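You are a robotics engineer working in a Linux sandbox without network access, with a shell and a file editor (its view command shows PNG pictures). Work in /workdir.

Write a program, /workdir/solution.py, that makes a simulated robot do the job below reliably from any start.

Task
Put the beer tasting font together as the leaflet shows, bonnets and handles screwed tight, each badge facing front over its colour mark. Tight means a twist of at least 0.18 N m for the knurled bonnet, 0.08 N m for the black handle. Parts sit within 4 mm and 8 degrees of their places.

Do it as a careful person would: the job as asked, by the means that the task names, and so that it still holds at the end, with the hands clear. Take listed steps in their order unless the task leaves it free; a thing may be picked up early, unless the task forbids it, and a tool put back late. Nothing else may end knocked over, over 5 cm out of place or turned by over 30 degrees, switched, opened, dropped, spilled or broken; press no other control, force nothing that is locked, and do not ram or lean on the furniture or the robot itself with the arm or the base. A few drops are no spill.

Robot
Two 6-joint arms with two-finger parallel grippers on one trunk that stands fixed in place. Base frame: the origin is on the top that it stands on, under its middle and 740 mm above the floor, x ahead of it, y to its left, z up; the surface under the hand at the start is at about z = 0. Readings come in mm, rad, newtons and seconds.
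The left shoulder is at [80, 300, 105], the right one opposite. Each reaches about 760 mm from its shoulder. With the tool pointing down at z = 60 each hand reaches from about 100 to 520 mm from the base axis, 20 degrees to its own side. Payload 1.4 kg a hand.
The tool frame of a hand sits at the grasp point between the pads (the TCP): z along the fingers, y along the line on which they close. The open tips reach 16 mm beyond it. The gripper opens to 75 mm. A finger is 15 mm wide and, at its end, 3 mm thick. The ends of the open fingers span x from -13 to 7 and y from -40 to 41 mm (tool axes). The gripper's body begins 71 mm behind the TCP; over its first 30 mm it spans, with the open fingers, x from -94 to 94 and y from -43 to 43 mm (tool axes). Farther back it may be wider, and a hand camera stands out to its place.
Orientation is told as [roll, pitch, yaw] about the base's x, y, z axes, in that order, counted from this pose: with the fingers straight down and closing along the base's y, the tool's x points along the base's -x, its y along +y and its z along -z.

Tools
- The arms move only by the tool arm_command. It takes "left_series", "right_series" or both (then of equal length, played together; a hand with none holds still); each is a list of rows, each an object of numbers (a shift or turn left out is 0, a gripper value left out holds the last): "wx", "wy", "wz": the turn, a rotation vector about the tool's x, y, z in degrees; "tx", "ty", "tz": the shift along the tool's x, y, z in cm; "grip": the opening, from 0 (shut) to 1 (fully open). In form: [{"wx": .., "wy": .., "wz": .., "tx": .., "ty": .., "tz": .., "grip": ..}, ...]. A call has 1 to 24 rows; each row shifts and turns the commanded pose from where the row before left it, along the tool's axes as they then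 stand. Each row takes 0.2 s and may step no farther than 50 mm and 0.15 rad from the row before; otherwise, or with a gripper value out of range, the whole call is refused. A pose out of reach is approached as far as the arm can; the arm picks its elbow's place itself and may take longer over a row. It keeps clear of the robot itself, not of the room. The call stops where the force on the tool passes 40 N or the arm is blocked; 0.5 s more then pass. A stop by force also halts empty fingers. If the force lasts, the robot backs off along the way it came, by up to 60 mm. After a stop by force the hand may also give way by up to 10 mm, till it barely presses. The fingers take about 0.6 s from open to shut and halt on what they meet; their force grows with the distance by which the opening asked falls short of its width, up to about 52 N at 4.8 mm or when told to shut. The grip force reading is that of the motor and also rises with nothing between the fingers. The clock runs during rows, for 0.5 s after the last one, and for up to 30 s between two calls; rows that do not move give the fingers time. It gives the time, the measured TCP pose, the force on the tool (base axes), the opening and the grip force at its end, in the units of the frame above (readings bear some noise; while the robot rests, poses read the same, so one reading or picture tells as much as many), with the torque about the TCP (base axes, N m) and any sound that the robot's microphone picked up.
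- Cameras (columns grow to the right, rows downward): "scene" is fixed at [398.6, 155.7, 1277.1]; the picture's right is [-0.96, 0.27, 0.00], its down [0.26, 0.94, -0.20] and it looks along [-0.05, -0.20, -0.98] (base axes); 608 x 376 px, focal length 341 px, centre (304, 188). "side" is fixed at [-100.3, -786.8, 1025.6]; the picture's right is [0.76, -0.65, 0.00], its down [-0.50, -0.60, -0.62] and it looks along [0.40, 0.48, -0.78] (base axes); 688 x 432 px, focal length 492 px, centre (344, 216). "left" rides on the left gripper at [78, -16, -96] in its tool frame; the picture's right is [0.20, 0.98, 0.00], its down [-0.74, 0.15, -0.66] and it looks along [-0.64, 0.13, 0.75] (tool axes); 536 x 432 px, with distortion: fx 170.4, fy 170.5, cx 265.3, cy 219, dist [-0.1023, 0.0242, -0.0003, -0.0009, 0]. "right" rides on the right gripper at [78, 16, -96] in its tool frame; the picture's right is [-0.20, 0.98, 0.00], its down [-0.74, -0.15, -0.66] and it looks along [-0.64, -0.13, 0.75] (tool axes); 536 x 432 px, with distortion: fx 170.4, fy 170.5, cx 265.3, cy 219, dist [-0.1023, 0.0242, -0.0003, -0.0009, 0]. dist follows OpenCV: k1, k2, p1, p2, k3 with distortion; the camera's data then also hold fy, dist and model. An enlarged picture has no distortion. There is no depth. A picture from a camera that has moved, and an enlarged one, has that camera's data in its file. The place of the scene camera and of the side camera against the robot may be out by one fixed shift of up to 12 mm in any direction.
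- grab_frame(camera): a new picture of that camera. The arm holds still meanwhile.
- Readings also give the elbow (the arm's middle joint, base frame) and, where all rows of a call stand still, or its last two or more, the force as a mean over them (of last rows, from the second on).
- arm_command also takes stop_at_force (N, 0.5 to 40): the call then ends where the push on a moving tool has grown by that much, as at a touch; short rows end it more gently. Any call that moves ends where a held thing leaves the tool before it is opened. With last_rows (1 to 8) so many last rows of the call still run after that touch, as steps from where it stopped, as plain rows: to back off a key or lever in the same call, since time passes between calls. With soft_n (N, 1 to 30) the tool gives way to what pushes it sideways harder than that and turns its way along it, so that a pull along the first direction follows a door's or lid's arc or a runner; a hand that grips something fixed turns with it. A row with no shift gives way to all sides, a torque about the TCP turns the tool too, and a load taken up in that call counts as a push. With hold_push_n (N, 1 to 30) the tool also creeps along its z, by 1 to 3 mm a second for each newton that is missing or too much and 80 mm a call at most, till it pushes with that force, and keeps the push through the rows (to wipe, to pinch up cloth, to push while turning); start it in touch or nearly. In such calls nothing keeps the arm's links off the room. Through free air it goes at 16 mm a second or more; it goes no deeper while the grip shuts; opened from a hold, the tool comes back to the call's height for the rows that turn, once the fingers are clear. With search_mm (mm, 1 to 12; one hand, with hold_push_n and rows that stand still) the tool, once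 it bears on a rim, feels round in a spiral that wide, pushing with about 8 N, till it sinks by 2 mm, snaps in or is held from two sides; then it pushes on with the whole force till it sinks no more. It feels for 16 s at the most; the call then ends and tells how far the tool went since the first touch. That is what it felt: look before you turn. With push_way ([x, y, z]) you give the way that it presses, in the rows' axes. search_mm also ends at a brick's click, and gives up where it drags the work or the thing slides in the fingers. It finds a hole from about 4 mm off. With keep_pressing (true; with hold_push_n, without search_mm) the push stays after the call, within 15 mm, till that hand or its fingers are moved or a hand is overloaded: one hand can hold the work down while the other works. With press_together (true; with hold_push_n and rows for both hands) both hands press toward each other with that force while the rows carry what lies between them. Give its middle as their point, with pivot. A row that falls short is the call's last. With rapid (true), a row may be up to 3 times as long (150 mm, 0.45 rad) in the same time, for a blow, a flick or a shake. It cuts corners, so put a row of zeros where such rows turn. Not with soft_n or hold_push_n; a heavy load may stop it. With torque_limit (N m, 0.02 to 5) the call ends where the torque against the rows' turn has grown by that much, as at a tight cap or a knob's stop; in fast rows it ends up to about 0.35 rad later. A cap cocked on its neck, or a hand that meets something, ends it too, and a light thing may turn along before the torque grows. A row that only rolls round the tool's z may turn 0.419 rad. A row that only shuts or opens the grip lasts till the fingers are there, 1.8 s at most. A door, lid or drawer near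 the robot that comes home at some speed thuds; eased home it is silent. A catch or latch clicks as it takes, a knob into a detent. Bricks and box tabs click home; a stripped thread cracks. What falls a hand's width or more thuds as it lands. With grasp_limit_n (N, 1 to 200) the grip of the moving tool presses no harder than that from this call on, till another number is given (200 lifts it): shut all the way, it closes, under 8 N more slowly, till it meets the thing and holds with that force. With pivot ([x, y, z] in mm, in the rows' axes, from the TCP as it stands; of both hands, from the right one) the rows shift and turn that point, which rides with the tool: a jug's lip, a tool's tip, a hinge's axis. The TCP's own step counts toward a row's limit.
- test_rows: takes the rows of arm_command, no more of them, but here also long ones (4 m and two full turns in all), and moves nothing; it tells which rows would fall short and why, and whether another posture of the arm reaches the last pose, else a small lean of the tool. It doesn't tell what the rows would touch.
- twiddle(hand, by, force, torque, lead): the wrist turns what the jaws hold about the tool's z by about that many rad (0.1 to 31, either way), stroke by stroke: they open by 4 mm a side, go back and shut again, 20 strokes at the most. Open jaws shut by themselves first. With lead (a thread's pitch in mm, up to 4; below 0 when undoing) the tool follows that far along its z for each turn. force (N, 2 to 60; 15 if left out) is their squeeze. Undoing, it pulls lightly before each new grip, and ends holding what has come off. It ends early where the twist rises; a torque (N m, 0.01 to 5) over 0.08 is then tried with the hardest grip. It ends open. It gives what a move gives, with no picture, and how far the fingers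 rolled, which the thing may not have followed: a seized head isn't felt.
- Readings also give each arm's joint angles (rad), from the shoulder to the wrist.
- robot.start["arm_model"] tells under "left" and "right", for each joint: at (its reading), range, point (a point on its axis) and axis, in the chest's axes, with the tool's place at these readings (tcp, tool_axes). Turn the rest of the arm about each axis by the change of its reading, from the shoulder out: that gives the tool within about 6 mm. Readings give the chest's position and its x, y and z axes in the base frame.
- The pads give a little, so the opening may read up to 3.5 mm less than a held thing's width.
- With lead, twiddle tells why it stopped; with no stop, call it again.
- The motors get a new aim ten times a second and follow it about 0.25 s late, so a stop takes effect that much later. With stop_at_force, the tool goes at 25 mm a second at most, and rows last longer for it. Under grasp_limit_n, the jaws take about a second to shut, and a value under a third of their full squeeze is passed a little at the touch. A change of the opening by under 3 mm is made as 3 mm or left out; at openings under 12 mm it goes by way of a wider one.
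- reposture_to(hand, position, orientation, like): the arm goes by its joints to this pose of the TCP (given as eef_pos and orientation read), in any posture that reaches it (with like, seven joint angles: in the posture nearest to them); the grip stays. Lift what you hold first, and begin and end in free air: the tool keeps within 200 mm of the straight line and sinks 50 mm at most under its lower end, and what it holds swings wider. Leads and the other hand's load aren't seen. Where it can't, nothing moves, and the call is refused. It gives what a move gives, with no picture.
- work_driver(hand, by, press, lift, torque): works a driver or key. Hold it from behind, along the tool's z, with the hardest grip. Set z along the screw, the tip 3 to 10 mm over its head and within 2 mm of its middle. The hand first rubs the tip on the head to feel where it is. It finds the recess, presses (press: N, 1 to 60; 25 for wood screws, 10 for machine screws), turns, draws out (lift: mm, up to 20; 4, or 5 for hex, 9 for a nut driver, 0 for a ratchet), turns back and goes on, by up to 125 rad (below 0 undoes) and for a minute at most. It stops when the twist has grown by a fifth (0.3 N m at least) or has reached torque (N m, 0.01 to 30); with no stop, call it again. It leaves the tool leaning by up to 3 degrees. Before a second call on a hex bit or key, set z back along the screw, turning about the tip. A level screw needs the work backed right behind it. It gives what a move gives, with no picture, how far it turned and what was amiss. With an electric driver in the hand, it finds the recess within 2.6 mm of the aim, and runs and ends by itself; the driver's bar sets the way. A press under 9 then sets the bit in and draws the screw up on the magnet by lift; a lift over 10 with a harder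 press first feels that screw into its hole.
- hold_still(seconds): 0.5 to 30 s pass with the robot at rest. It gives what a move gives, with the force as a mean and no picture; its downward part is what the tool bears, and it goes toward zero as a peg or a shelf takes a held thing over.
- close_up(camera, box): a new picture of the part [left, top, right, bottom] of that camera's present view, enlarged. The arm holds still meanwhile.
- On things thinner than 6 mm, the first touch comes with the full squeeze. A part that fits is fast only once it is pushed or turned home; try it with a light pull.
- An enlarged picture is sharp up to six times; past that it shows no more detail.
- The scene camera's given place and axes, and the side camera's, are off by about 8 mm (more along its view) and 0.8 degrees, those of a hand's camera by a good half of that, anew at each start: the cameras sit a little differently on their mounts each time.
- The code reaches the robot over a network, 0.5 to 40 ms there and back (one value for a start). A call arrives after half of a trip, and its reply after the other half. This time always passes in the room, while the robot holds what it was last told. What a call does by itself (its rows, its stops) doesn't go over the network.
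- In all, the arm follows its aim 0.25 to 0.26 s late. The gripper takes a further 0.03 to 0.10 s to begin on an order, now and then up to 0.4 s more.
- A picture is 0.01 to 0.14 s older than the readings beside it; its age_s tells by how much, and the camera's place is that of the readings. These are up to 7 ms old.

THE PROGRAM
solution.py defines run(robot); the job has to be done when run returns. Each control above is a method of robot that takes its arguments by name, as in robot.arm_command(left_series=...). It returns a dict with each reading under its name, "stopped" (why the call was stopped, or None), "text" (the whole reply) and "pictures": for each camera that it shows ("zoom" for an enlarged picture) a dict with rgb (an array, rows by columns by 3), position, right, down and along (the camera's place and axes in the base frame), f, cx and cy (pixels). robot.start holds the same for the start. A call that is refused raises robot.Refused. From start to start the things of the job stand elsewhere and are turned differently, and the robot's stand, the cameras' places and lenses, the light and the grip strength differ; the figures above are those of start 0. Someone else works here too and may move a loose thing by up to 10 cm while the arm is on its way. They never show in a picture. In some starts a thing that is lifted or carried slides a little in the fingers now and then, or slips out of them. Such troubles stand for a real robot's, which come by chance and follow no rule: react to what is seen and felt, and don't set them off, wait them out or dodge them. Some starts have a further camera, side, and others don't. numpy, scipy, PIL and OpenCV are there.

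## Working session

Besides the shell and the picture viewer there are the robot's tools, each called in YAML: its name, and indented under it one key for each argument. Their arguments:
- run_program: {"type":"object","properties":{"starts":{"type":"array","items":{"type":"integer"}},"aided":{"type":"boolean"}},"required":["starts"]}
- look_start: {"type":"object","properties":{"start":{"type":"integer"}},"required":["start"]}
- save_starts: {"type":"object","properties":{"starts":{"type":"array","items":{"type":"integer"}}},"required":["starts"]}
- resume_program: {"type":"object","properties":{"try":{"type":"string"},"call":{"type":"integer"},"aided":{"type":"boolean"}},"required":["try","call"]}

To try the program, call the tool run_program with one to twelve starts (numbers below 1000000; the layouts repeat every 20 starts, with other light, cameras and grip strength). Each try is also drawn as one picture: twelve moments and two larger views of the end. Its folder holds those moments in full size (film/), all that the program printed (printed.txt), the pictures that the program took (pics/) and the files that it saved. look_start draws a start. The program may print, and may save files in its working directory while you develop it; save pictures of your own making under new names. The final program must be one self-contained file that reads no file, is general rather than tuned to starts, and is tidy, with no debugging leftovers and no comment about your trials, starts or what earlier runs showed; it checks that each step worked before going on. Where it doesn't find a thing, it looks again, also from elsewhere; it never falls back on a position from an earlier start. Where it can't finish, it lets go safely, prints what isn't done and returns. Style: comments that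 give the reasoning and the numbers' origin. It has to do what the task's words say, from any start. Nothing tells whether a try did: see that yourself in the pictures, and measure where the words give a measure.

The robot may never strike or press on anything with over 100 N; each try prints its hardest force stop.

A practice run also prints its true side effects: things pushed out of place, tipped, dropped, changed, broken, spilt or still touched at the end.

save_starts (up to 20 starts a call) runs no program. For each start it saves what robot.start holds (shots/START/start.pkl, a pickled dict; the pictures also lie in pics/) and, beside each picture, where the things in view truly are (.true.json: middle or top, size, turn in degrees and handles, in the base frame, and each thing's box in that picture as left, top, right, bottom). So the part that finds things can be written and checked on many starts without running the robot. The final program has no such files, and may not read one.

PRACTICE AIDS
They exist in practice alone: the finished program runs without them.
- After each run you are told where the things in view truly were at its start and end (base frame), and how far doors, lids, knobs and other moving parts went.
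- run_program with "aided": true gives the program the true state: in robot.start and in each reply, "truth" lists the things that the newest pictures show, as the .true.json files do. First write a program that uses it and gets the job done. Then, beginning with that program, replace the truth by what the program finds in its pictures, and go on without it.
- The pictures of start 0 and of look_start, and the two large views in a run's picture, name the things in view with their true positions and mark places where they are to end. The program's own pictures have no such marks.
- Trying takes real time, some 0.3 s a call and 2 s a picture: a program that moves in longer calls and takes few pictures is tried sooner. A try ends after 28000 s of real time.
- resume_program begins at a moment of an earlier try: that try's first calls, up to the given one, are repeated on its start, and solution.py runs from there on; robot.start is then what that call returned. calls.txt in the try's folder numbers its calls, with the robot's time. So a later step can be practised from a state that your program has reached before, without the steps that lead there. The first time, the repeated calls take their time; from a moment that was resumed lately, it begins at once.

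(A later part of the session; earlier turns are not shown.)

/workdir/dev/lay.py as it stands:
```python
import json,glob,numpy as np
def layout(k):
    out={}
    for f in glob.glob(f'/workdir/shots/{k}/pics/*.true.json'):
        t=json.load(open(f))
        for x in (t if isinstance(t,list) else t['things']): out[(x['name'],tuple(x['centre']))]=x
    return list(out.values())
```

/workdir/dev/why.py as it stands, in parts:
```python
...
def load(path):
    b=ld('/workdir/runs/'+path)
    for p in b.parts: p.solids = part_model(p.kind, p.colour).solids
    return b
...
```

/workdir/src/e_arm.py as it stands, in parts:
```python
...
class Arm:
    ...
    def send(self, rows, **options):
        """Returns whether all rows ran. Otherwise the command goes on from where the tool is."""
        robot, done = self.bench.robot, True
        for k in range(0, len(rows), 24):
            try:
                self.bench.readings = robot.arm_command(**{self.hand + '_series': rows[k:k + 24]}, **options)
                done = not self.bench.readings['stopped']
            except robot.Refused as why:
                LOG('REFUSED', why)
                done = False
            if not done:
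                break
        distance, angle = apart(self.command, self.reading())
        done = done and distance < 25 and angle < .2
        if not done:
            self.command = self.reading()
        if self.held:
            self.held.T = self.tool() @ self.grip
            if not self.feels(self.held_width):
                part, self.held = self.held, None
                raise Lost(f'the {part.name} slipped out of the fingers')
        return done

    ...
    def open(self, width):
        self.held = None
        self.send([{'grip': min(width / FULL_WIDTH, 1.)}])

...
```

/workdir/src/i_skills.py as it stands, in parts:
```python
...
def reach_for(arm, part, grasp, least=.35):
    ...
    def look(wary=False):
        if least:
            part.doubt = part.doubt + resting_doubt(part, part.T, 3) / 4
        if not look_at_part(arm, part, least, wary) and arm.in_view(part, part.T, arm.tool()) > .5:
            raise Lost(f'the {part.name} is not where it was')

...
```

```bash
cd /workdir; cat src/a_geom.py; cat src/g_find.py
```

```text
import functools
import itertools
import math

import cv2
import numpy as np
from scipy.spatial import ConvexHull
from scipy.spatial.transform import Rotation

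DEG = math.pi / 180
X, Y, Z = np.eye(3)


class Failed(Exception):
    """A step could not be done; the message says which."""


class Lost(Failed):
    """Things are not where they were believed to be, so the part has to be looked for."""


class Stuck(Failed):
    """There is no way on, if things lie as they are believed to."""


# ======================================================================== geometry
# Poses are 4 x 4 matrices in mm. A twist is a shift followed by a rotation vector.

def pose(R=np.eye(3), p=(0, 0, 0)):
    T = np.eye(4)
    T[:3, :3], T[:3, 3] = R, p
    return T


def shift(x=0., y=0., z=0.):
    return pose(p=(x, y, z))


def rotation(vector):
    return cv2.Rodrigues(np.asarray(vector, float))[0]


def turn(axis, angle):
    return pose(rotation(np.asarray(axis) * angle))


def rotvec(R):
    sine = np.array([R[2, 1] - R[1, 2], R[0, 2] - R[2, 0], R[1, 0] - R[0, 1]]) / 2
    size, cosine = np.linalg.norm(sine), (R[0, 0] + R[1, 1] + R[2, 2] - 1) / 2
    if size < 1e-6:
        return sine if cosine > 0 else cv2.Rodrigues(np.array(R[:3, :3]))[0].ravel()
    return sine * math.atan2(size, cosine) / size


def twist(x):
    return pose(rotation(x[3:]), x[:3])


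def untwist(T):
    return np.r_[T[:3, 3], rotvec(T)]


def inv(T):
    return pose(T[:3, :3].T, -T[:3, :3].T @ T[:3, 3])


def apply(T, points):
    return np.asarray(points, float) @ T[:3, :3].T + T[:3, 3]


def adjoint(T):
    """Carries a small twist from the frame T into the frame that T is given in."""
    A = np.kron(np.eye(2), T[:3, :3])
    A[:3, 3:] = np.cross(T[:3, 3], T[:3, :3].T).T
    return A


def unit(v):
    v = np.asarray(v, float)
    return v / np.maximum(np.linalg.norm(v, axis=-1, keepdims=True), 1e-12)


def across(u):
    a = unit(np.cross(u, Y if abs(u[1]) < .9 else X))
    return a, np.cross(u, a)


def flat(x, y, yaw=0., z=0.):
    return shift(x, y, z) @ turn(Z, yaw)


def yaw_of(T):
    return math.atan2(T[1, 0], T[0, 0])


def lean_of(T):
    return math.acos(np.clip(T[2, 2], -1, 1))


def between(A, B, share):
    return pose(A[:3, :3] @ rotation(share * rotvec(inv(A) @ B)),
                A[:3, 3] + share * (B[:3, 3] - A[:3, 3]))


def apart(A, B):
    """Distance and angle between two poses."""
    return np.linalg.norm(A[:3, 3] - B[:3, 3]), np.linalg.norm(rotvec(inv(A) @ B))


def spread(*sigmas):
    return np.diag(np.square(np.hstack(sigmas)))


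def lattice(*axes):
    """All combinations of steps; an axis is (reach, step), or 0 to stay put."""
    steps = [np.arange(-round(a[0] / a[1]), round(a[0] / a[1]) + 1) * a[1] if a else [0.]
             for a in axes]
    return np.stack(np.meshgrid(*steps, indexing='ij'), -1).reshape(-1, len(axes)).astype(float)


# ======================================================================== kinematics
# Link lengths and joint ranges are those of robot.start["arm_model"], in a chain that
# points straight up at zero: yaw, three pitch joints, a sideways joint and the roll.

SIDE = {'left': 1, 'right': -1}
FINGERS_DOWN = pose(np.diag([-1., 1., -1.]))
JOINT_AXES = np.array([Z, Y, Y, Y, X, Z])
LINKS = np.array([[20, 0, 0], [0, 0, 264], [-60, 0, 245], [0, 0, 74], [0, 0, 0], [44, 0, 166.3]])
# The elbow's lower bound keeps the arm 0.25 rad short of stretched, where it is unsteady.
JOINT_RANGE = np.array([[-2.5, 2.5], [-1.536, 2.059], [.49, 3.054],
                        [-1.536, 1.536], [-1.536, 1.536], [-2.059, 2.059]])

JOINT_LEVERS = np.array([480, 480, 380, 240, 170, 100])     # mm that the hand moves per rad


def arm_base(hand):
    return np.array([60., 300. * SIDE[hand], 105.])


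def pointing(position, heading=0., tilt=0.):
    """Tool pose with the fingers swung up from straight down by tilt, toward heading."""
    return flat(*position[:2], heading, position[2]) @ turn(Y, -tilt) @ FINGERS_DOWN


def chain(hand, q):
    """A point on each joint's axis, the axes, and the tool's pose."""
    R, p, points, axes = np.eye(3), arm_base(hand), [], []
    for angle, axis, link in zip(q, JOINT_AXES, LINKS):
        points.append(p)
        axes.append(R @ axis)
        R = R @ rotation(axis * angle)
        p = p + R @ link
    return np.array(points), np.array(axes), pose(R, p)


def solve_joints(hand, T):
    """Elbow-up joint angles for a tool pose; out of reach, the elbow comes out straight."""
    R = T[:3, :3]
    wrist = T[:3, 3] - R @ LINKS[5] - arm_base(hand)
    q0 = math.atan2(wrist[1], wrist[0])
    R = rotation(-q0 * Z) @ R
    q4 = -math.asin(min(max(R[1, 2], -1), 1))
    pitch = math.atan2(R[0, 2], R[2, 2]) % (2 * math.pi)
    rest = rotation(-q4 * X) @ rotation(-pitch * Y) @ R
    out = math.hypot(wrist[0], wrist[1]) - LINKS[0, 0] - LINKS[3, 2] * math.sin(pitch)
    up = wrist[2] - LINKS[3, 2] * math.cos(pitch)
    upper, fore = LINKS[1, 2], math.hypot(LINKS[2, 0], LINKS[2, 2])
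    bend = math.acos(min(max((out ** 2 + up ** 2 - upper ** 2 - fore ** 2) / (2 * upper * fore), -1), 1))
    q1 = math.atan2(out, up) - math.atan2(fore * math.sin(bend), upper + fore * math.cos(bend))
    q2 = bend + math.atan2(-LINKS[2, 0], LINKS[2, 2])
    return np.array([q0, q1, q2, pitch - q1 - q2, q4, math.atan2(rest[1, 0], rest[0, 0])])


def joint_room(q):
    """How far (rad) the joint nearest to an end of its range is from it."""
    return min((q - JOINT_RANGE[:, 0]).min(), (JOINT_RANGE[:, 1] - q).min())


def gravity_torques(points, axes, T):
    """Rough load on each joint (N m), from masses guessed by the links' sizes."""
    centres = np.array([(points[1] + points[2]) / 2, (points[2] + points[3]) / 2, points[4],
                        points[4] + 35 * axes[5], apply(T, [-40, 0, -90])])
    weights = np.triu(np.ones((6, 5)), -1) * [1.2, .9, .45, .4, .65] * 9.81e-3
    arms = centres[None] - points[:, None]
    return (weights * (arms[..., 0] * axes[:, None, 1] - arms[..., 1] * axes[:, None, 0])).sum(1)


# ======================================================================== finding things

class TopView:
    """Pictures from one camera laid onto the level plane at height z, in cells of CELL mm.
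    Colours are relative to the table's, which fills most of the area that the arms reach."""

    CELL, CORNER, SIZE = 2.5, np.array([40., -900.]), (272, 624)

    def __init__(self, pictures, z, blockers):
        self.cells = self.CORNER + self.CELL * np.indices(self.SIZE).transpose(1, 2, 0)
        points, eye = np.dstack([self.cells, np.full(self.SIZE, z)]), pictures[0].C[:3, 3]
        self.rgb, self.seen = np.zeros(points.shape, np.float32), np.zeros(self.SIZE, bool)
        for picture in pictures:
            local = apply(inv(picture.C), points)
            shown = picture.shows(local)
            image = picture.blurred(.7)
            layer = cv2.remap(image, picture.pixels(local).astype(np.float32), None, cv2.INTER_LINEAR)
            both = shown & self.seen
            gain = np.median((self.rgb[both] + 1) / (layer[both] + 1), axis=0) if both.any() else 1
            self.rgb[shown], self.seen = (layer * gain)[shown], self.seen | shown
        sights = (points[::2, ::2] - eye).reshape(-1, 3)
        hidden = np.any([thing.hides(eye, sights) for thing in blockers], 0).reshape(-1, self.SIZE[1] // 2)
        self.seen &= cv2.dilate(np.kron(hidden, np.ones((2, 2))), np.ones((3, 3))) == 0
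        self.rgb = np.where(self.seen[..., None], self.rgb / np.median(self.rgb[self.seen], axis=0), 1)

    def warmth(self):
        return (self.rgb[..., 0] - self.rgb[..., 2]) / (self.rgb.sum(2) + .5)

    def darkness(self):
        """The tray's glossy floor can be as light as the table, so gaps of its width are filled."""
        dark = -np.log(self.rgb.max(2).clip(.25, 1.1))
        return (dark + cv2.morphologyEx(dark, cv2.MORPH_CLOSE, cv2.getStructuringElement(cv2.MORPH_ELLIPSE, (23, 23)))) / 2

    def stripes(self):
        grey = np.log(self.rgb.mean(2) + .2)
        return np.abs(grey - cv2.GaussianBlur(grey, (0, 0), 1.5))

    def oddness(self, size):
        """How far each colour is from the usual one within size mm."""
        image = np.uint8((np.log(self.rgb + .15) * 60 + 140).clip(0, 255))
        usual = cv2.medianBlur(image, 2 * round(size / self.CELL) + 1)
        return (np.linalg.norm(image - usual.astype(float), axis=2) / 60).clip(max=1.2)

    def change(self, earlier):
        return np.linalg.norm(np.log((self.rgb + .15) / (earlier.rgb + .15)), axis=2) + ~earlier.seen

    def only_near(self, point, reach):
        self.seen &= np.linalg.norm(self.cells - point[:2], axis=2) < reach

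    def only_table(self, font):
        """The table ends some 750 mm to each side of the font, and 210 mm behind it."""
        off = self.cells - font.T[:2, 3]
        self.seen &= (off[..., 0] < 200) & (np.abs(off[..., 1]) < 740)

    def patches(self, feature, length, width, count):
        """Level poses of the rectangles in which the feature most exceeds that all round them."""
        step = min(.3, .35 * width / length, 20 / length)
        yaws = np.linspace(0, math.pi, round(math.pi / step), endpoint=False)
        offsets = lattice(*[(math.hypot(length, width) / 2 + 12, self.CELL)] * 2)
        side, scores = math.isqrt(len(offsets)), []
        layers = np.dstack([feature * self.seen, self.seen]).astype(np.float32)
        for yaw in yaws:
            beyond = (np.abs(offsets @ rotation(yaw * Z)[:2, :2]) - [length / 2, width / 2]).max(1).reshape(side, side)
            inner, outer = (cv2.filter2D(layers, -1, mask / mask.sum(), borderType=cv2.BORDER_CONSTANT)
                            for mask in (beyond < 0, (beyond > 2) & (beyond < 12)))
            scores.append((inner[..., 0] / (inner[..., 1] + .1) - outer[..., 0] / (outer[..., 1] + .01))
                          * np.sqrt(outer[..., 1].clip(0)))
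        best, turned_by, found = np.max(scores, 0), yaws[np.argmax(scores, 0)], []
        for _ in range(count):
            cell = np.unravel_index(best.argmax(), self.SIZE)
            found.append(flat(*(self.CORNER + self.CELL * np.array(cell)), turned_by[cell]))
            cv2.circle(best, (int(cell[1]), int(cell[0])), round(.6 * max(width, length / 2) / self.CELL), -9, -1)
        return found


# What tells a thing from above: a feature, and the height, length and width of its patch.
SIGNS = {'font': (TopView.warmth, 170, 264, 53), 'parts board': (TopView.warmth, 10, 219, 129),
         'handle board': (TopView.warmth, 10, 219, 129), 'tray': (TopView.darkness, 20, 269, 55),
         'grid': (TopView.stripes, 14, 270, 56)}
LEVEL_DOUBT = spread(7, 7, 2, .004, .004, .05)


def most_central(pictures, point):
    return min(pictures[1:] or pictures, key=lambda p: np.abs(p.pixels(apply(inv(p.C), point)) / p.size - .5).max())


def candidates(bench, thing, pictures, count):
    feature, z, length, width = SIGNS[thing.kind or thing.name]
    view = TopView(pictures, z, bench.blockers(thing))
    if bench.font:
        view.only_table(bench.font)
    return view.patches(feature(view), length, width, count)


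def facing_robot(T):
    return T if T[0, 0] > 0 else T @ turn(Z, math.pi)


def find_font(bench, views):
    """The font defines the world; the fixed cameras' poses are corrected to agree with it.
    A camera that does not show the font well is not used."""
    font, fits = font_model(), {}
    for camera, pictures in views.items():
        trials = [facing_robot(T @ turn(Z, math.pi / 2)) for T in candidates(bench, font, pictures, 2)]
        for T in trials + [fit.T for fit in fits.values()]:
            for widened, effort in ((1, {}), (3, dict(budget=15000, keep=6))):
                if camera not in fits or fits[camera].score < .58:
                    fit = search([(most_central(pictures, T[:3, 3]), font.solids)], T,
                                 widened * spread(9, 9, 12, .012, .012, .04), bench.blockers(font), **effort)
                    fits[camera] = max(fit, fits.get(camera, fit), key=lambda fit: fit.merit)
        bench.note(camera, font, [most_central(pictures, fits[camera].T[:3, 3])], fits[camera])
    best = max(fits.values(), key=lambda fit: fit.merit)
    if best.score < .45:
        raise Failed('the font is not to be seen')
    bench.font, bench.wall.T = font, shift(y=max(best.T[1, 3], bench.wall.T[1, 3]))
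    bench.put(font, flat(*best.T[:2, 3], yaw_of(best.T)))
    for camera, fit in fits.items():
        bench.cameras[camera].C[:] = font.T @ inv(fit.T) @ bench.cameras[camera].C
        if fit.score < .45:
            del bench.cameras[camera], views[camera]


def find_leaflets(bench, views):
    """The two cards stand behind the work. They matter only as things not to knock over."""
    fits = [(search([(pictures[0], card.solids) for pictures in views.values()], flat(580, y, yaw),
                    spread(45, 60, 5, .01, .01, .07), bench.blockers(card), keep=1), card)
            for card in map(leaflet_model, (420, 297)) for y in (-550, -350, -100, 150, 350) for yaw in (-.2, 0, .2)]
    while fits:
        fit, card = max(fits, key=lambda pair: pair[0].hits * pair[0].score)
        card.T = flat(*fit.T[:2, 3], yaw_of(fit.T))
        bench.note('scene', card, [*views.values()][0][:1], fit)
        bench.things.append(card)
        fits = [(f, c) for f, c in fits if c is not card and abs(f.T[1, 3] - fit.T[1, 3]) > 340]


def find(bench, thing, views):
    """Looks for a board, the tray or the grid on the table. Returns whether it was found."""
    # The washers tell the two boards apart.
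    fits, washers = [], [Ring((x, 0, 23), Z, 10.45, WHITE, 3.) for x in (-75, 0, 75) if thing.name == 'parts board']
    others = [other for other in bench.things if other is not thing and other.kind not in PATCHES]
    for pictures in views.values():
        for T in candidates(bench, thing, pictures, 4):
            if all(math.dist(T[:2, 3], other.centre()[:2]) > 70 for other in others):
                shown = [(most_central(p, T[:3, 3]), thing.solids + washers) for p in views.values()]
                fits.append((search(shown, facing_robot(T), LEVEL_DOUBT, bench.blockers(thing), keep=2), shown))
    if not fits:
        return False
    fit, shown = max(fits, key=lambda pair: pair[0].hits * pair[0].score ** 2)
    bench.note('scene', thing, [p for p, _ in shown], fit)
    if fit.score < .45:
        return False
    bench.put(thing, flat(*fit.T[:2, 3], yaw_of(fit.T)), FOUND_DOUBT)
    return True


def survey(bench):
    for arm in bench.arms.values():
        start, s = arm.tool()[:3, 3], SIDE[arm.hand]
        # The hands start over the low things; back and outward leads away from the font.
        arm.glide(pointing(start + [-50, 25 * s, 35], 0, 12 * DEG), *park_poses(arm.hand))
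    views = bench.earlier = bench.overview()
    find_font(bench, views)
    find_leaflets(bench, views)
    for thing in bench.boards + bench.all('tray') + bench.all('grid'):
        find(bench, thing, views)
```

```bash
cd /workdir; sed -n '1,/^class Fit/p' src/b_vision.py; sed -n '/^def edge_scores/,$p' src/b_vision.py | tail -n +14
```

```text
# ======================================================================== solids
# Things are modelled by a few solids. Each can list the edges that it shows to an eye, tell
# which sight lines it blocks, and give its distance from points. Its "look" weighs red, green
# and blue so that the sum rises from the background to the solid; ANY takes any contrast.

ANY, DARK, WHITE, WARM = (0., 0., 0.), (-1 / 3,) * 3, (0., 0., 1.), (1., 0., -1.)
FLAT_END, NO_END = 'flat', None


def samples(length, gap):
    count = int(np.clip(length / gap, 1, 120))
    return (np.arange(count) + .5) / count


class Solid:
    """edges() yields points, tangent, outward direction and the number of faces seen there:
    one on an outline, two on a crease. A weight of 0 marks a solid that is not looked for."""

    def __init__(self, look=ANY, weight=1.):
        self.look, self.weight = look, weight

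    def hides(self, eye, sights):
        return np.zeros(len(sights), bool)

    def distance(self, points):
        return np.full(len(points), np.inf)

    def measures(self, picture, T, blockers):
        """What it tells other than by edges: offsets (mm), and how they go with a twist."""
        return ()


class Hull(Solid):
    """The convex hull of some corners, grown by a margin. It only blocks the view."""

    def __init__(self, corners, margin=0.):
        super().__init__(weight=0)
        planes = np.unique(ConvexHull(corners).equations.round(5), axis=0)
        self.normals, self.offsets = planes[:, :3], planes[:, 3] - margin

    def hides(self, eye, sights):
        rate = sights @ self.normals.T
        t = -(self.normals @ eye + self.offsets) / np.where(rate == 0, 1e-9, rate)
        return np.where(rate < 0, t, 0).max(1) < np.where(rate >= 0, t, 1).min(1).clip(max=1)

    def distance(self, points):
        return (points @ self.normals.T + self.offsets).max(1)


class Box(Solid):
    """With face (an outward normal), only the rim of that face is looked for; and only the
    edges that run along the given axes."""

    def __init__(self, corner, opposite, look=ANY, weight=1., face=None, axes=(0, 1, 2)):
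        super().__init__(look, weight)
        self.lo, self.hi = np.minimum(corner, opposite) * 1., np.maximum(corner, opposite) * 1.
        self.face, self.axes = face, axes

    def edges(self, eye, gap):
        for a, sb, sc in itertools.product(self.axes, (-1, 1), (-1, 1)):
            along, n1, n2 = np.eye(3)[[a, a - 1, a - 2]] * [[1], [sb], [sc]]
            if self.face is not None and (n1 + n2) @ self.face < .5:
                continue
            start, length = np.where(n1 + n2 > 0, self.hi, self.lo), (self.hi - self.lo)[a]
            points = start + np.outer(samples(length, gap(start + along * length / 2)) * length, along)
            if self.face is None:
                yield points, along, n1 + n2, int((eye - start) @ n1 > 0) + int((eye - start) @ n2 > 0)
            else:
                yield points, along, n1 + n2 - self.face, int((eye - start) @ self.face > 0)

    def hides(self, eye, sights):
        sights = np.where(sights == 0, 1e-9, sights)
        a, b = (self.lo - eye) / sights, (self.hi - eye) / sights
        return np.minimum(a, b).max(1).clip(min=0) < np.maximum(a, b).min(1).clip(max=1)

    def distance(self, points):
        d = np.maximum(self.lo - points, points - self.hi)
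        return np.linalg.norm(np.maximum(d, 0), axis=1) + np.minimum(d.max(1), 0)


class Rod(Solid):
    """A cylinder or cone from a to b. An end is FLAT_END, NO_END (its rim is not looked for)
    or, on a rounded shape, the slope (radius per length) of the cone that carries on."""

    def __init__(self, a, b, r0, r1=None, look=ANY, weight=1., ends=(FLAT_END, FLAT_END), sides=True):
        super().__init__(look, weight)
        self.a, self.b = np.array(a, float), np.array(b, float)
        self.length, self.axis = np.linalg.norm(self.b - self.a), unit(self.b - self.a)
        self.r0, self.r1, self.ends, self.sides = r0, r0 if r1 is None else r1, ends, sides
        self.slope, self.plane = (self.r1 - r0) / self.length, np.array(across(self.axis))

    def edges(self, eye, gap):
        u = self.axis
        for end, centre, r, way in zip(self.ends, (self.a, self.b), (self.r0, self.r1), (-1, 1)):
            if end is not NO_END:
                radial, tangent = circle(self.plane, r, gap(centre))
                points = centre + r * radial
                this = unit(radial - self.slope * u)
                beyond = way * u if end == FLAT_END else unit(radial - end * u)
                faces = (((eye - points) * this).sum(1) > 0) * 1 + (((eye - points) * beyond).sum(1) > 0)
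                yield points, tangent, this + beyond, faces if end == FLAT_END else faces % 2
        height = (eye - self.a) @ u
        out = eye - self.a - height * u
        cosine = (self.r0 + self.slope * height) / max(np.linalg.norm(out), 1e-6)
        if self.sides and abs(cosine) < 1:
            for way in (-1, 1):
                radial = cosine * unit(out) + way * math.sqrt(1 - cosine ** 2) * (unit(out) @ self.plane[0] * self.plane[1] - unit(out) @ self.plane[1] * self.plane[0])
                along, t = u + self.slope * radial, samples(self.length, gap((self.a + self.b) / 2))
                yield self.a + self.r0 * radial + np.outer(t * self.length, along), unit(along), radial, 1

    def hides(self, eye, sights):
        height, rise = (eye - self.a) @ self.axis, sights @ self.axis
        out, drift = self.plane @ (eye - self.a), sights @ self.plane.T
        ends = np.array([[-height], [self.length - height]]) / np.where(rise == 0, 1e-9, rise)
        t0, t1 = ends.min(0).clip(min=0), ends.max(0).clip(max=1)
        r = self.r0 + self.slope * height - .3
        a = (drift ** 2).sum(1) - (self.slope * rise) ** 2
        b, c = drift @ out - r * self.slope * rise, out @ out - r * r
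        t = np.array([t0, t1, np.clip(-b / np.where(a == 0, 1e-9, a), t0, t1)])
        return (t0 < t1) & (((a * t + 2 * b) * t + c).min(0) < 0)

    def distance(self, points):
        height = (points - self.a) @ self.axis
        out = (np.linalg.norm((points - self.a) @ self.plane.T, axis=1)
               - self.r0 - self.slope * np.clip(height, 0, self.length))
        height = np.maximum(-height, height - self.length)
        return np.hypot(np.maximum(out, 0), np.maximum(height, 0)) + np.minimum(np.maximum(out, height), 0)


class Ball(Solid):
    def __init__(self, centre, r, look=ANY, weight=1.):
        super().__init__(look, weight)
        self.centre, self.r = np.array(centre, float), r

    def edges(self, eye, gap):
        u, cosine = unit(eye - self.centre), min(self.r / np.linalg.norm(eye - self.centre), .99)
        radial, tangent = circle(np.array(across(u)), self.r, gap(self.centre))
        yield self.centre + self.r * (cosine * u + math.sqrt(1 - cosine ** 2) * radial), tangent, radial, 1

    def hides(self, eye, sights):
        t = np.clip(sights @ (self.centre - eye) / (sights ** 2).sum(1), 0, 1)
        return np.linalg.norm(eye + t[:, None] * sights - self.centre, axis=1) < self.r - .3

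    def distance(self, points):
        return np.linalg.norm(points - self.centre, axis=1) - self.r


class Ring(Solid):
    """The rim of a round patch or hole on a face with this normal."""

    def __init__(self, centre, normal, r, look=ANY, weight=1.):
        super().__init__(look, weight)
        self.centre, self.normal, self.r = np.array(centre, float), normal, r

    def edges(self, eye, gap):
        radial, tangent = circle(np.array(across(self.normal)), self.r, gap(self.centre))
        yield self.centre + self.r * radial, tangent, radial, int((eye - self.centre) @ self.normal > 0)


class Line(Solid):
    def __init__(self, a, b, outward, look=ANY, weight=1.):
        super().__init__(look, weight)
        self.a, self.b, self.outward = np.array(a, float), np.array(b, float), np.array(outward, float)

    def edges(self, eye, gap):
        t = samples(np.linalg.norm(self.b - self.a), gap((self.a + self.b) / 2))
        yield self.a + np.outer(t, self.b - self.a), unit(self.b - self.a), self.outward, 1


class Slots(Solid):
    """Slots along x, from -reach to reach, in a face at height z. Where their stripes stop
    tells the lengthwise position, which chrome's many glinting edges leave in doubt."""

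    def __init__(self, reach, z, pitch, count):
        super().__init__(weight=0)
        self.reach, self.z, self.ys = reach, z, np.arange(0, count * pitch, .5) - count * pitch / 2
        self.wave = np.hanning(len(self.ys)) * np.exp(2j * math.pi * self.ys / pitch) * 4 / len(self.ys)

    def measures(self, picture, T, blockers):
        xs, eye = self.reach + np.arange(-32, 32, .5), picture.C[:3, 3]
        for end in (-1, 1):
            points = apply(T, np.stack(np.broadcast_arrays(end * xs, self.ys[:, None], self.z), -1))
            local, sights = apply(inv(picture.C), points), (points[::22, 22:-22:6] - eye).reshape(-1, 3)
            if not picture.shows(local).all() or np.any([t.hides(eye, sights) for t in blockers], 0).mean() > .15:
                continue
            rgb = cv2.remap(picture.blurred(.7), picture.pixels(local).astype(np.float32), None, cv2.INTER_LINEAR)
            grey = np.log(rgb.mean(2) + 30)
            # Stripes over 10 mm, against none over the next 10. A true end gives 0.15 to 0.7.
            steps = np.convolve(np.abs(self.wave @ (grey - grey.mean(0))), np.repeat((-1.5, 1), 20) / 20, 'valid')
            if steps.max() > .13:
                point = np.array([end * self.reach, 0, self.z])
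                sight = point - apply(inv(T), eye)
                rate = X - Z * sight[0] / sight[2]
                yield end * (xs[steps.argmax() + 20] - self.reach), np.r_[rate, np.cross(point, rate)]


def circle(plane, r, gap):
    t = samples(2 * math.pi * r, gap) * 2 * math.pi
    cos, sin = np.cos(t), np.sin(t)
    return np.column_stack([cos, sin]) @ plane, np.column_stack([-sin, cos]) @ plane


def upright(x, y, z0, z1, r0, r1=None, **how):
    return Rod((x, y, z0), (x, y, z1), r0, r1, **how)


def turned(profile, **how):
    """A rounded convex shape about z, from (height, radius) pairs, flat on top."""
    slopes = [(b[1] - a[1]) / (b[0] - a[0]) for a, b in zip(profile, profile[1:])]
    return [upright(0, 0, a[0], b[0], a[1], b[1], ends=(NO_END, end), **how)
            for a, b, end in zip(profile, profile[1:], slopes[1:] + [-99.])]


class Thing:
    """Solids with a pose T, all within radius of the point middle (in the thing's axes).
    doubt is the covariance of the twist by which T may be wrong."""

    kind = board = None

    def __init__(self, name, solids, middle, radius, T=None):
        self.name, self.solids, self.middle, self.radius, self.T = name, solids, middle, radius, T
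        self.doubt = np.zeros((6, 6))

    def centre(self):
        return apply(self.T, self.middle)

    def distance(self, points):
        local = apply(inv(self.T), points)
        return np.min([solid.distance(local) for solid in self.solids], 0)

    def hides(self, eye, sights):
        hidden = np.zeros(len(sights), bool)
        near = np.flatnonzero(Ball(self.centre(), self.radius).hides(eye, sights))
        if len(near):
            eye, sights = apply(inv(self.T), eye), sights[near] @ self.T[:3, :3]
            hidden[near] = np.any([s.hides(eye, sights) for s in self.solids], 0)
        return hidden


# ======================================================================== edge fitting

class Picture:
    """A picture with its lens and the pose C of its camera (x right, y down, z ahead)."""

    def __init__(self, data, C=None):
        self.rgb, self.f, self.dist = data['rgb'], data['f'], data.get('dist')
        self.scale = np.array([data['f'], data.get('fy') or data['f']])
        # The given centre counts from the picture's corner, arrays from the first pixel's middle.
        self.centre = np.array([data['cx'], data['cy']]) - .5
        self.size = np.array(self.rgb.shape[1::-1])
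        axes = np.column_stack([data['right'], data['down'], data['along']])
        self.C = pose(rotation(rotvec(axes)), data['position']) if C is None else C

    def pixels(self, points):
        """Pixels of points that are given in the camera's axes."""
        xy = points[..., :2] / np.maximum(points[..., 2:], 1e-3)
        if self.dist is not None:
            k1, k2, p1, p2, k3 = self.dist
            r2 = np.minimum((xy ** 2).sum(-1, keepdims=True), 6.)
            xy = xy * (1 + r2 * (k1 + r2 * (k2 + r2 * k3)) + 2 * xy @ [[p2], [p1]]) + r2 * [p2, p1]
        return self.centre + self.scale * xy

    def shows(self, points, border=3):
        uv = self.pixels(points)
        return (((uv > border) & (uv < self.size - 1 - border)).all(-1)
                & (np.hypot(points[..., 0], points[..., 1]) < 2.4 * points[..., 2]))

    def blurred(self, sigma):
        return cv2.GaussianBlur(self.rgb.astype(np.float32), (0, 0), sigma)

    def gradients(self, sigma):
        """Colour gradients relative to the brightness, so that the light does not matter."""
        image = self.blurred(sigma)
        gain = sigma / (image.mean(2, keepdims=True) + 30)
        return np.stack([np.gradient(image, axis=k) * gain for k in (1, 0)], 2)


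FINE_REACH = 4.     # mrad: half a millimetre at the fingers, about how true the models are
# Columns of a table of edge points.
POINT, TANGENT, OUTWARD, LOOK, WEIGHT, SOLID = slice(0, 3), slice(3, 6), slice(6, 9), slice(9, 12), 12, 13


def seen_edges(picture, solids, T, blockers=(), spacing=5):
    """Edge points, spacing pixels apart, that solids at the pose T show in the picture."""
    to_camera = inv(picture.C) @ T
    eye, tables = inv(to_camera)[:3, 3], [np.zeros((0, 14))]

    def gap(point):
        return spacing * math.dist(point, eye) / picture.f

    for k, solid in enumerate(solids):
        for points, tangent, outward, faces in solid.edges(eye, gap) if solid.weight else ():
            e = np.zeros((len(points), 14))
            e[:, POINT], e[:, TANGENT], e[:, OUTWARD], e[:, WEIGHT], e[:, SOLID] = points, tangent, outward, faces, k
            e[e[:, WEIGHT] == 1, LOOK] = solid.look
            e[:, WEIGHT] = solid.weight * np.array([0, 1, .5])[e[:, WEIGHT].astype(int)]
            tables.append(e)
    e = np.concatenate(tables)
    e = e[(e[:, WEIGHT] > 0) & picture.shows(apply(to_camera, e[:, POINT]))]
    # Sight lines stop 0.6 mm short, or a face that merely ends at an edge would hide it.
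    sights = e[:, POINT] - eye - .6 * unit(e[:, POINT] - eye)
    hidden = np.zeros(len(e), bool)
    for k, solid in enumerate(solids):
        hidden |= solid.hides(eye, sights) & (e[:, SOLID] != k)
    for thing in blockers:
        hidden |= thing.hides(picture.C[:3, 3], sights @ T[:3, :3].T)
    return e[~hidden]


def edge_pixels(picture, e, to_camera):
    """Pixel, inward normal and tangent of each edge point."""
    uv, ahead, outside = (picture.pixels(apply(to_camera, e[:, POINT] + .2 * step))
                          for step in (0, e[:, TANGENT], e[:, OUTWARD]))
    tangent = unit(ahead - uv)
    normal = tangent[:, ::-1] * [-1, 1]
    return uv, normal * np.where((normal * (outside - uv)).sum(1) > 0, -1, 1)[:, None], tangent


def edge_rates(picture, e, to_camera, uv, normal):
    """Pixels that each edge point moves along its normal, per unit of a twist of the model."""
    moved = picture.pixels(apply(to_camera, e[:, None, POINT] + .01 * np.eye(3)))
    rate = ((moved - uv[:, None]) * normal[:, None]).sum(2) / .01
    return np.hstack([rate, np.cross(e[:, POINT], rate)])


def edge_candidates(picture, uv, normal, tangent, look, reach):
    """Offset along the normal and relative contrast of the three best edges near each point."""
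    step, image = max(.5, reach / 16), picture.blurred(round(max(.7, reach / 8), 1))
    d = np.arange(-reach - 2 * step, reach + 2.5 * step, step)
    line = uv[:, None] + d[:, None] * normal[:, None]
    profile = sum(cv2.remap(image, (line + side * max(step, 1) * tangent[:, None]).astype(np.float32), None,
                            cv2.INTER_LINEAR, borderMode=cv2.BORDER_REPLICATE) for side in (-1.3, 0, 1.3)) / 3
    slope = (profile[:, 2:] - profile[:, :-2]) / (2 * step)
    strength = np.where(look.any(1)[:, None], (slope * look[:, None]).sum(2), np.linalg.norm(slope, axis=2) / 1.7)
    a, b, c = strength[:, :-2], strength[:, 1:-1], strength[:, 2:]
    contrast = np.where((b >= a) & (b > c), b / (profile[:, 2:-2].mean(2) + 30), 0)
    offset = d[2:-2] + step * .5 * (a - c) / np.minimum(a - 2 * b + c, -1e-6)
    best = np.argsort(-contrast, 1)[:, :3]
    return np.take_along_axis(offset, best, 1), np.take_along_axis(contrast, best, 1)


class Fit:
```

```bash
cd /workdir; ls runs/045_start93 | head -40 | tr '\n' ' '; sed -n '1,3p;1074,1079p' runs/045_start93/calls.txt | cut -c1-400; ls runs/045_start93/pics | sed -n '1,14p' | tr '\n' ' '; cat runs/045_start93/pics/010*.json | cut -c1-700; cat /tmp/o1 /tmp/o2; du -sh runs; df -h /workdir | tail -1
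```

```text
calls.pkl calls.txt ck1069.pkl ck1327.pkl ck1392.pkl ck1431.pkl ck1481.pkl ck1484.pkl ck162.pkl ck269.pkl ck316.pkl ck356.pkl ck394.pkl ck440.pkl ck480.pkl ck517.pkl ck631.pkl ck743.pkl ck853.pkl ck86.pkl ck965.pkl film film.png fits log.txt pics printed.txt solution.py 1 5.4 s arm_command
2 6.7 s arm_command
3 12.0 s arm_command
1074 1714.5 s arm_command
1075 1714.5 s grab_frame
1076 1714.5 s close_up
1077 1715.7 s arm_command
1078 1717.2 s arm_command
1079 1718.9 s arm_command
000_left.json 000_left.png 000_right.json 000_right.png 000_scene.json 000_scene.png 000_side.json 000_side.png 007_scene.json 007_scene.png 008_zoom.json 008_zoom.png 009_zoom.json 009_zoom.png {"position": [-201.0, 123.5, 1560.6], "right": [-0.2147, -0.9767, 0.0], "down": [-0.9234, 0.203, -0.3256], "along": [0.318, -0.0699, -0.9455], "f": 1079.0, "cx": -27.0, "cy": 294.5, "age_s": 0.039}
0 pi .99 .99 .93 wa .00 .99 R.99.99 bo .99/13 .98/13 R.99.00/13 ha .00/13 .99/13 .94/13 ba .89 .85 .61 
1 pi .99 .98 .97 wa .00 .99 .94 bo .99/13 .99/13 .98/13 ha .99/13 .00/13 .00/12 ba .94 .94 .85 
2 pi .00 .95 .94 wa .99 .98 .86 bo .00/13 .99/13 .94/13 ha .99/12 .99/11 .94/10 ba .96 .61 .67 
3 pi .00 .99 .90 wa .00 .99 .62 bo .00/13 .99/13 .19/13 ha .98/13 .98/13 .98/12 ba .94 .94 .79 
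4 pi .99 .99 .86 wa .99 .99 R.99.99 bo .99/13 .96/13 R.99.99/13 ha .99/13 .94/13 .98/13 ba .92 .73 .55 
5 pi .00 .99 .79 wa .99 .99 .94 bo .00/13 .99/13 .97/13 ha .99/13 .99/13 .99/13 ba .93 .55 .71 
10 pi .99 .99 .99 wa .99 .98 R.99.00 bo .99/13 .00/13 R.00.00/13 ha .99/13 .99/13 .99/12 ba .94 .94 .64 
11 pi .99 .00 .99 wa .99 .99 .89 bo .99/13 .00/13 .97/13 ha .99/13 .97/13 .98/12 ba .91 .95 R.60.68 
12 pi .99 .99 .96 wa .99 .99 .95 bo .99/13 .00/13 .97/13 ha .99/13 .99/13 .90/12 ba .93 .87 .75 
13 pi .99 .99 .99 wa .99 .99 .99 bo .99/13 .99/13 .92/13 ha .99/13 .99/13 .98/13 ba .95 .95 .95 
14 pi .00 .99 .37 wa .99 .98 R.99.99 bo .00/13 .99/13 .18/13 ha .99/13 .99/13 .99/12 ba .89 .62 .68 
15 pi .99 .00 .99 wa .99 .00 .94 bo .99/13 .99/13 .96/13 ha .99/13 .00/13 .98/13 ba .94 .95 .95 
36G	runs
/dev/vda        252G   38G   44G  47% /
```

```bash
cd /workdir; grep -H -E "TROUBLE.*(slipped|not where it was$)" runs/0[2-4]*/log.txt | sed -E 's/runs.//; s/.log.txt//; s/TROUBLE the //; s/ out of the fingers//' | cut -c1-70 | paste - - - | column -t -s$'\t' | cut -c1-200; cat /tmp/o1 /tmp/o2 | cut -c1-150 | tail -22; cat dev/off.py | head -60
```

```text
0 pi .99 .99 .93 wa .00 .99 R.99.99 bo .99/13 .98/13 R.99.00/13 ha .00/13 .99/13 .94/13 ba .89 .85 .61 
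1 pi .99 .98 .97 wa .00 .99 .94 bo .99/13 .99/13 .98/13 ha .99/13 .00/13 .00/12 ba .94 .94 .85 
2 pi .00 .95 .94 wa .99 .98 .86 bo .00/13 .99/13 .94/13 ha .99/12 .99/11 .94/10 ba .96 .61 .67 
3 pi .00 .99 .90 wa .00 .99 .62 bo .00/13 .99/13 .19/13 ha .98/13 .98/13 .98/12 ba .94 .94 .79 
4 pi .99 .99 .86 wa .99 .99 R.99.99 bo .99/13 .96/13 R.99.99/13 ha .99/13 .94/13 .98/13 ba .92 .73 .55 
5 pi .00 .99 .79 wa .99 .99 .94 bo .00/13 .99/13 .97/13 ha .99/13 .99/13 .99/13 ba .93 .55 .71 
6 pi .99 .00 .99 wa .99 .98 R.99.99 bo .99/13 .99/13 .96/13 ha .99/13 .99/13 .99/11 ba .94 .94 .13 
10 pi .99 .99 .99 wa .99 .98 R.99.00 bo .99/13 .00/13 R.00.00/13 ha .99/13 .99/13 .99/12 ba .94 .94 .64 
11 pi .99 .00 .99 wa .99 .99 .89 bo .99/13 .00/13 .97/13 ha .99/13 .97/13 .98/12 ba .91 .95 R.60.68 
12 pi .99 .99 .96 wa .99 .99 .95 bo .99/13 .00/13 .97/13 ha .99/13 .99/13 .90/12 ba .93 .87 .75 
13 pi .99 .99 .99 wa .99 .99 .99 bo .99/13 .99/13 .92/13 ha .99/13 .99/13 .98/13 ba .95 .95 .95 
14 pi .00 .99 .37 wa .99 .98 R.99.99 bo .00/13 .99/13 .18/13 ha .99/13 .99/13 .99/12 ba .89 .62 .68 
15 pi .99 .00 .99 wa .99 .00 .94 bo .99/13 .99/13 .96/13 ha .99/13 .00/13 .98/13 ba .94 .95 .95 
import glob,pickle,sys,time,os
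exec(''.join(open(f).read() for f in sorted(glob.glob('/workdir/src/*.py'))))
exec(open('/workdir/dev/lay.py').read())
np.set_printoptions(precision=2, suppress=True, linewidth=200)
FONTS=[(442,-125),(427,-139),(408,-250),(421,-143),(438,-167),(468,-143),(378,-94),(365,-88),(436,-45),(409,-162),(396,-79),(387,-67),(448,-147),(439,-55),(460,-140),(452,-12),(440,-55),(429,-142),(335,-81),(430,-118)]
class Rb: pass
def fake(k):
    r=Rb();r.start=pickle.load(open(f'/workdir/shots/{k}/start.pkl','rb'));b=Bench(r);b.readings=dict(r.start)
    for h in SIDE: setp(b,h,park_poses(h)[-1])
    b.font=font_model();b.put(b.font,flat(*FONTS[k]))
    L=layout(k);g=lambda n:[x for x in L if n in x['name'] and 'board' not in x['name']]
    P=lambda x,d=0:flat(*x['centre'][:2],(x['yaw']+d)*DEG)
    pin=min(g('pin'),key=lambda x:x['centre'][0])
    for m,T in zip(b.boards,(P(pin,90)@shift(75,45),P(g('yellow')[0],90)@shift(0,28))): b.put(m,T)
    for n in ('tray','grid'): b.put(b.all(n)[0],P(g(n)[0]))
    for x in L:
        if 'leaflet' in x['name'] or 'card' in x['name']: b.cards=getattr(b,'cards',[])+[x]
    return b
def parts(b,kind): return [t for t in b.things if t.kind==kind]
def setp(b,h,T):
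    b.readings[h+'_eef_pos']=T[:3,3];b.readings[h+'_orientation']=Rotation.from_matrix((T@FINGERS_DOWN)[:3,:3]).as_euler('xyz');b.arms[h].command=T
class Upk(pickle.Unpickler):
    def persistent_load(s,k): return None if k=='robot' else globals()[k]
def ld(p): return Upk(open(p,'rb')).load()
Box.axes = (0, 1, 2)
class Spy: passbash: column: command not found
```

```bash
cd /workdir; grep -H -E "TROUBLE.*(slipped|not where it was$)" runs/0[2-4]*/log.txt | sed -E 's/runs.//; s/.log.txt//; s/TROUBLE the //; s/ out of the fingers//; s/_start/ /; s/is not where it was/MOVED/' | cut -c1-60 | tr '\n' ';'; echo; python - <<'E'
import pickle,glob,re,numpy as np
np.set_printoptions(precision=0,suppress=True)
for d in sorted(glob.glob('/workdir/runs/0[3-4]*')):
    try: L=pickle.load(open(d+'/calls.pkl','rb'))
    except Exception: continue
    last=None
    for i,(n,k,kw,r) in enumerate(L):
        if 'left the tool' in (r.get('stopped') or ''):
            h='right' if 'right_series' in kw else 'left'
            j=max(j for j in range(i) if L[j][2].get('grasp_limit_n'))
            print(d[14:],n,'calls since grip',n-L[j][0],'w',L[j][3][h+'_gripper_width'],'gripped at',np.array(L[j][3][h+'_eef_pos']),'lost at',np.array(r[h+'_eef_pos']),r['stopped'][:18],len(kw[h+'_series']),'t',round(r['clock']-L[j][3]['clock'],1))
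E
```

```text
025 0:[187] pin MOVED;025 0:[298] pin MOVED;032 1:[99] tray MOVED;032 1:[704] bonnet MOVED;032 3:[461] washer MOVED;032 3:[479] washer MOVED;032 3:[863] handle MOVED;032 3:[879] handle MOVED;032 3:[892] handle MOVED;032 3:[905] handle MOVED;032 3:[918] handle MOVED;032 3:[931] handle MOVED;032 3:[945] handle MOVED;032 3:[951] handle MOVED;032 3:[957] handle MOVED;032 3:[963] handle MOVED;032 3:[976] handle MOVED;032 3:[989] handle MOVED;036 17:[335] grid slipped;036 17:[335] grid slipped;036 18:[179] tray MOVED;036 5:[209] grid slipped;036 5:[229] grid slipped;036 8:[94] tray MOVED;036 9:[151] tray MOVED;036 9:[162] tray MOVED;036 9:[173] tray MOVED;036 9:[184] tray MOVED;036 9:[195] tray MOVED;036 9:[206] tray MOVED;036 9:[217] tray MOVED;037 14:[112] tray MOVED;037 14:[130] tray MOVED;037 14:[147] tray MOVED;037 14:[164] tray MOVED;037 14:[181] tray MOVED;037 14:[198] tray MOVED;037 14:[215] tray MOVED;037 14:[232] tray MOVED;037 8:[301] grid slipped;038 5:[459] washer slipped;038 5:[459] washer slipped;039 24:[196] handle MOVED;040 44:[1135] handle MOVED;040 44:[1287] handle MOVED;040 44:[1293] handle MOVED;040 52:[577] bonnet slipped;040 52:[598] bonnet MOVED;040 55:[1047] handle MOVED;041 69:[462] bonnet MOVED;041 71:[1122] handle MOVED;041 76:[623] bonnet MOVED;041 78:[1069] handle MOVED;041 78:[1147] handle slipped;041 79:[95] tray MOVED;041 79:[1139] handle slipped;045 84:[1469] handle MOVED;045 86:[468] washer MOVED;045 86:[645] bonnet MOVED;045 87:[761] bonnet MOVED;045 91:[193] grid slipped;045 91:[193] grid slipped;045 93:[1331] yellow badge MOVED;045 94:[121] tray MOVED;045 95:[554] bonnet MOVED;045 95:[1146] handle slipped;045 97:[1077] handle slipped;045 99:[1711] red badge MOVED;
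036_start17 335 calls since grip 6 w 55.4 gripped at [ 305. -550.   24.] lost at [264. -87. 326.] stopped in row 14  21 t 14.1
036_start5 209 calls since grip 1 w 55.4 gripped at [ 353. -643.   27.] lost at [ 355. -644.   55.] stopped in row 4 ( 4 t 2.3
036_start5 230 calls since grip 2 w 55.4 gripped at [ 355. -644.   26.] lost at [ 355. -644.   51.] stopped in row 1 ( 21 t 2.1
037_start8 301 calls since grip 1 w 55.4 gripped at [ 391. -522.   22.] lost at [ 391. -522.   43.] stopped in row 4 ( 4 t 2.0
038_start5 459 calls since grip 4 w 20.2 gripped at [452.  98.  43.] lost at [390.  69. 167.] stopped in row 6 ( 24 t 5.3
040_start52 577 calls since grip 2 w 30.2 gripped at [355. 145.  34.] lost at [354. 140. 105.] stopped in row 2 ( 2 t 3.1
041_start78 1147 calls since grip 2 w 23.8 gripped at [ 348. -323.   33.] lost at [ 340. -317.   81.] stopped in row 2 ( 2 t 3.2
041_start79 1139 calls since grip 1 w 25.6 gripped at [174. -35.  22.] lost at [175. -35.  45.] stopped in row 4 ( 4 t 1.6
045_start91 193 calls since grip 5 w 55.4 gripped at [ 266. -493.   21.] lost at [ 338. -430.  120.] stopped in row 4 ( 24 t 10.8
045_start95 1146 calls since grip 2 w 20.4 gripped at [ 370. -185.   33.] lost at [ 355. -180.   67.] stopped in row 3 ( 3 t 3.0
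045_start97 1077 calls since grip 2 w 23.7 gripped at [ 338. -323.   28.] lost at [ 336. -319.  108.] stopped in row 3 ( 3 t 3.6
```

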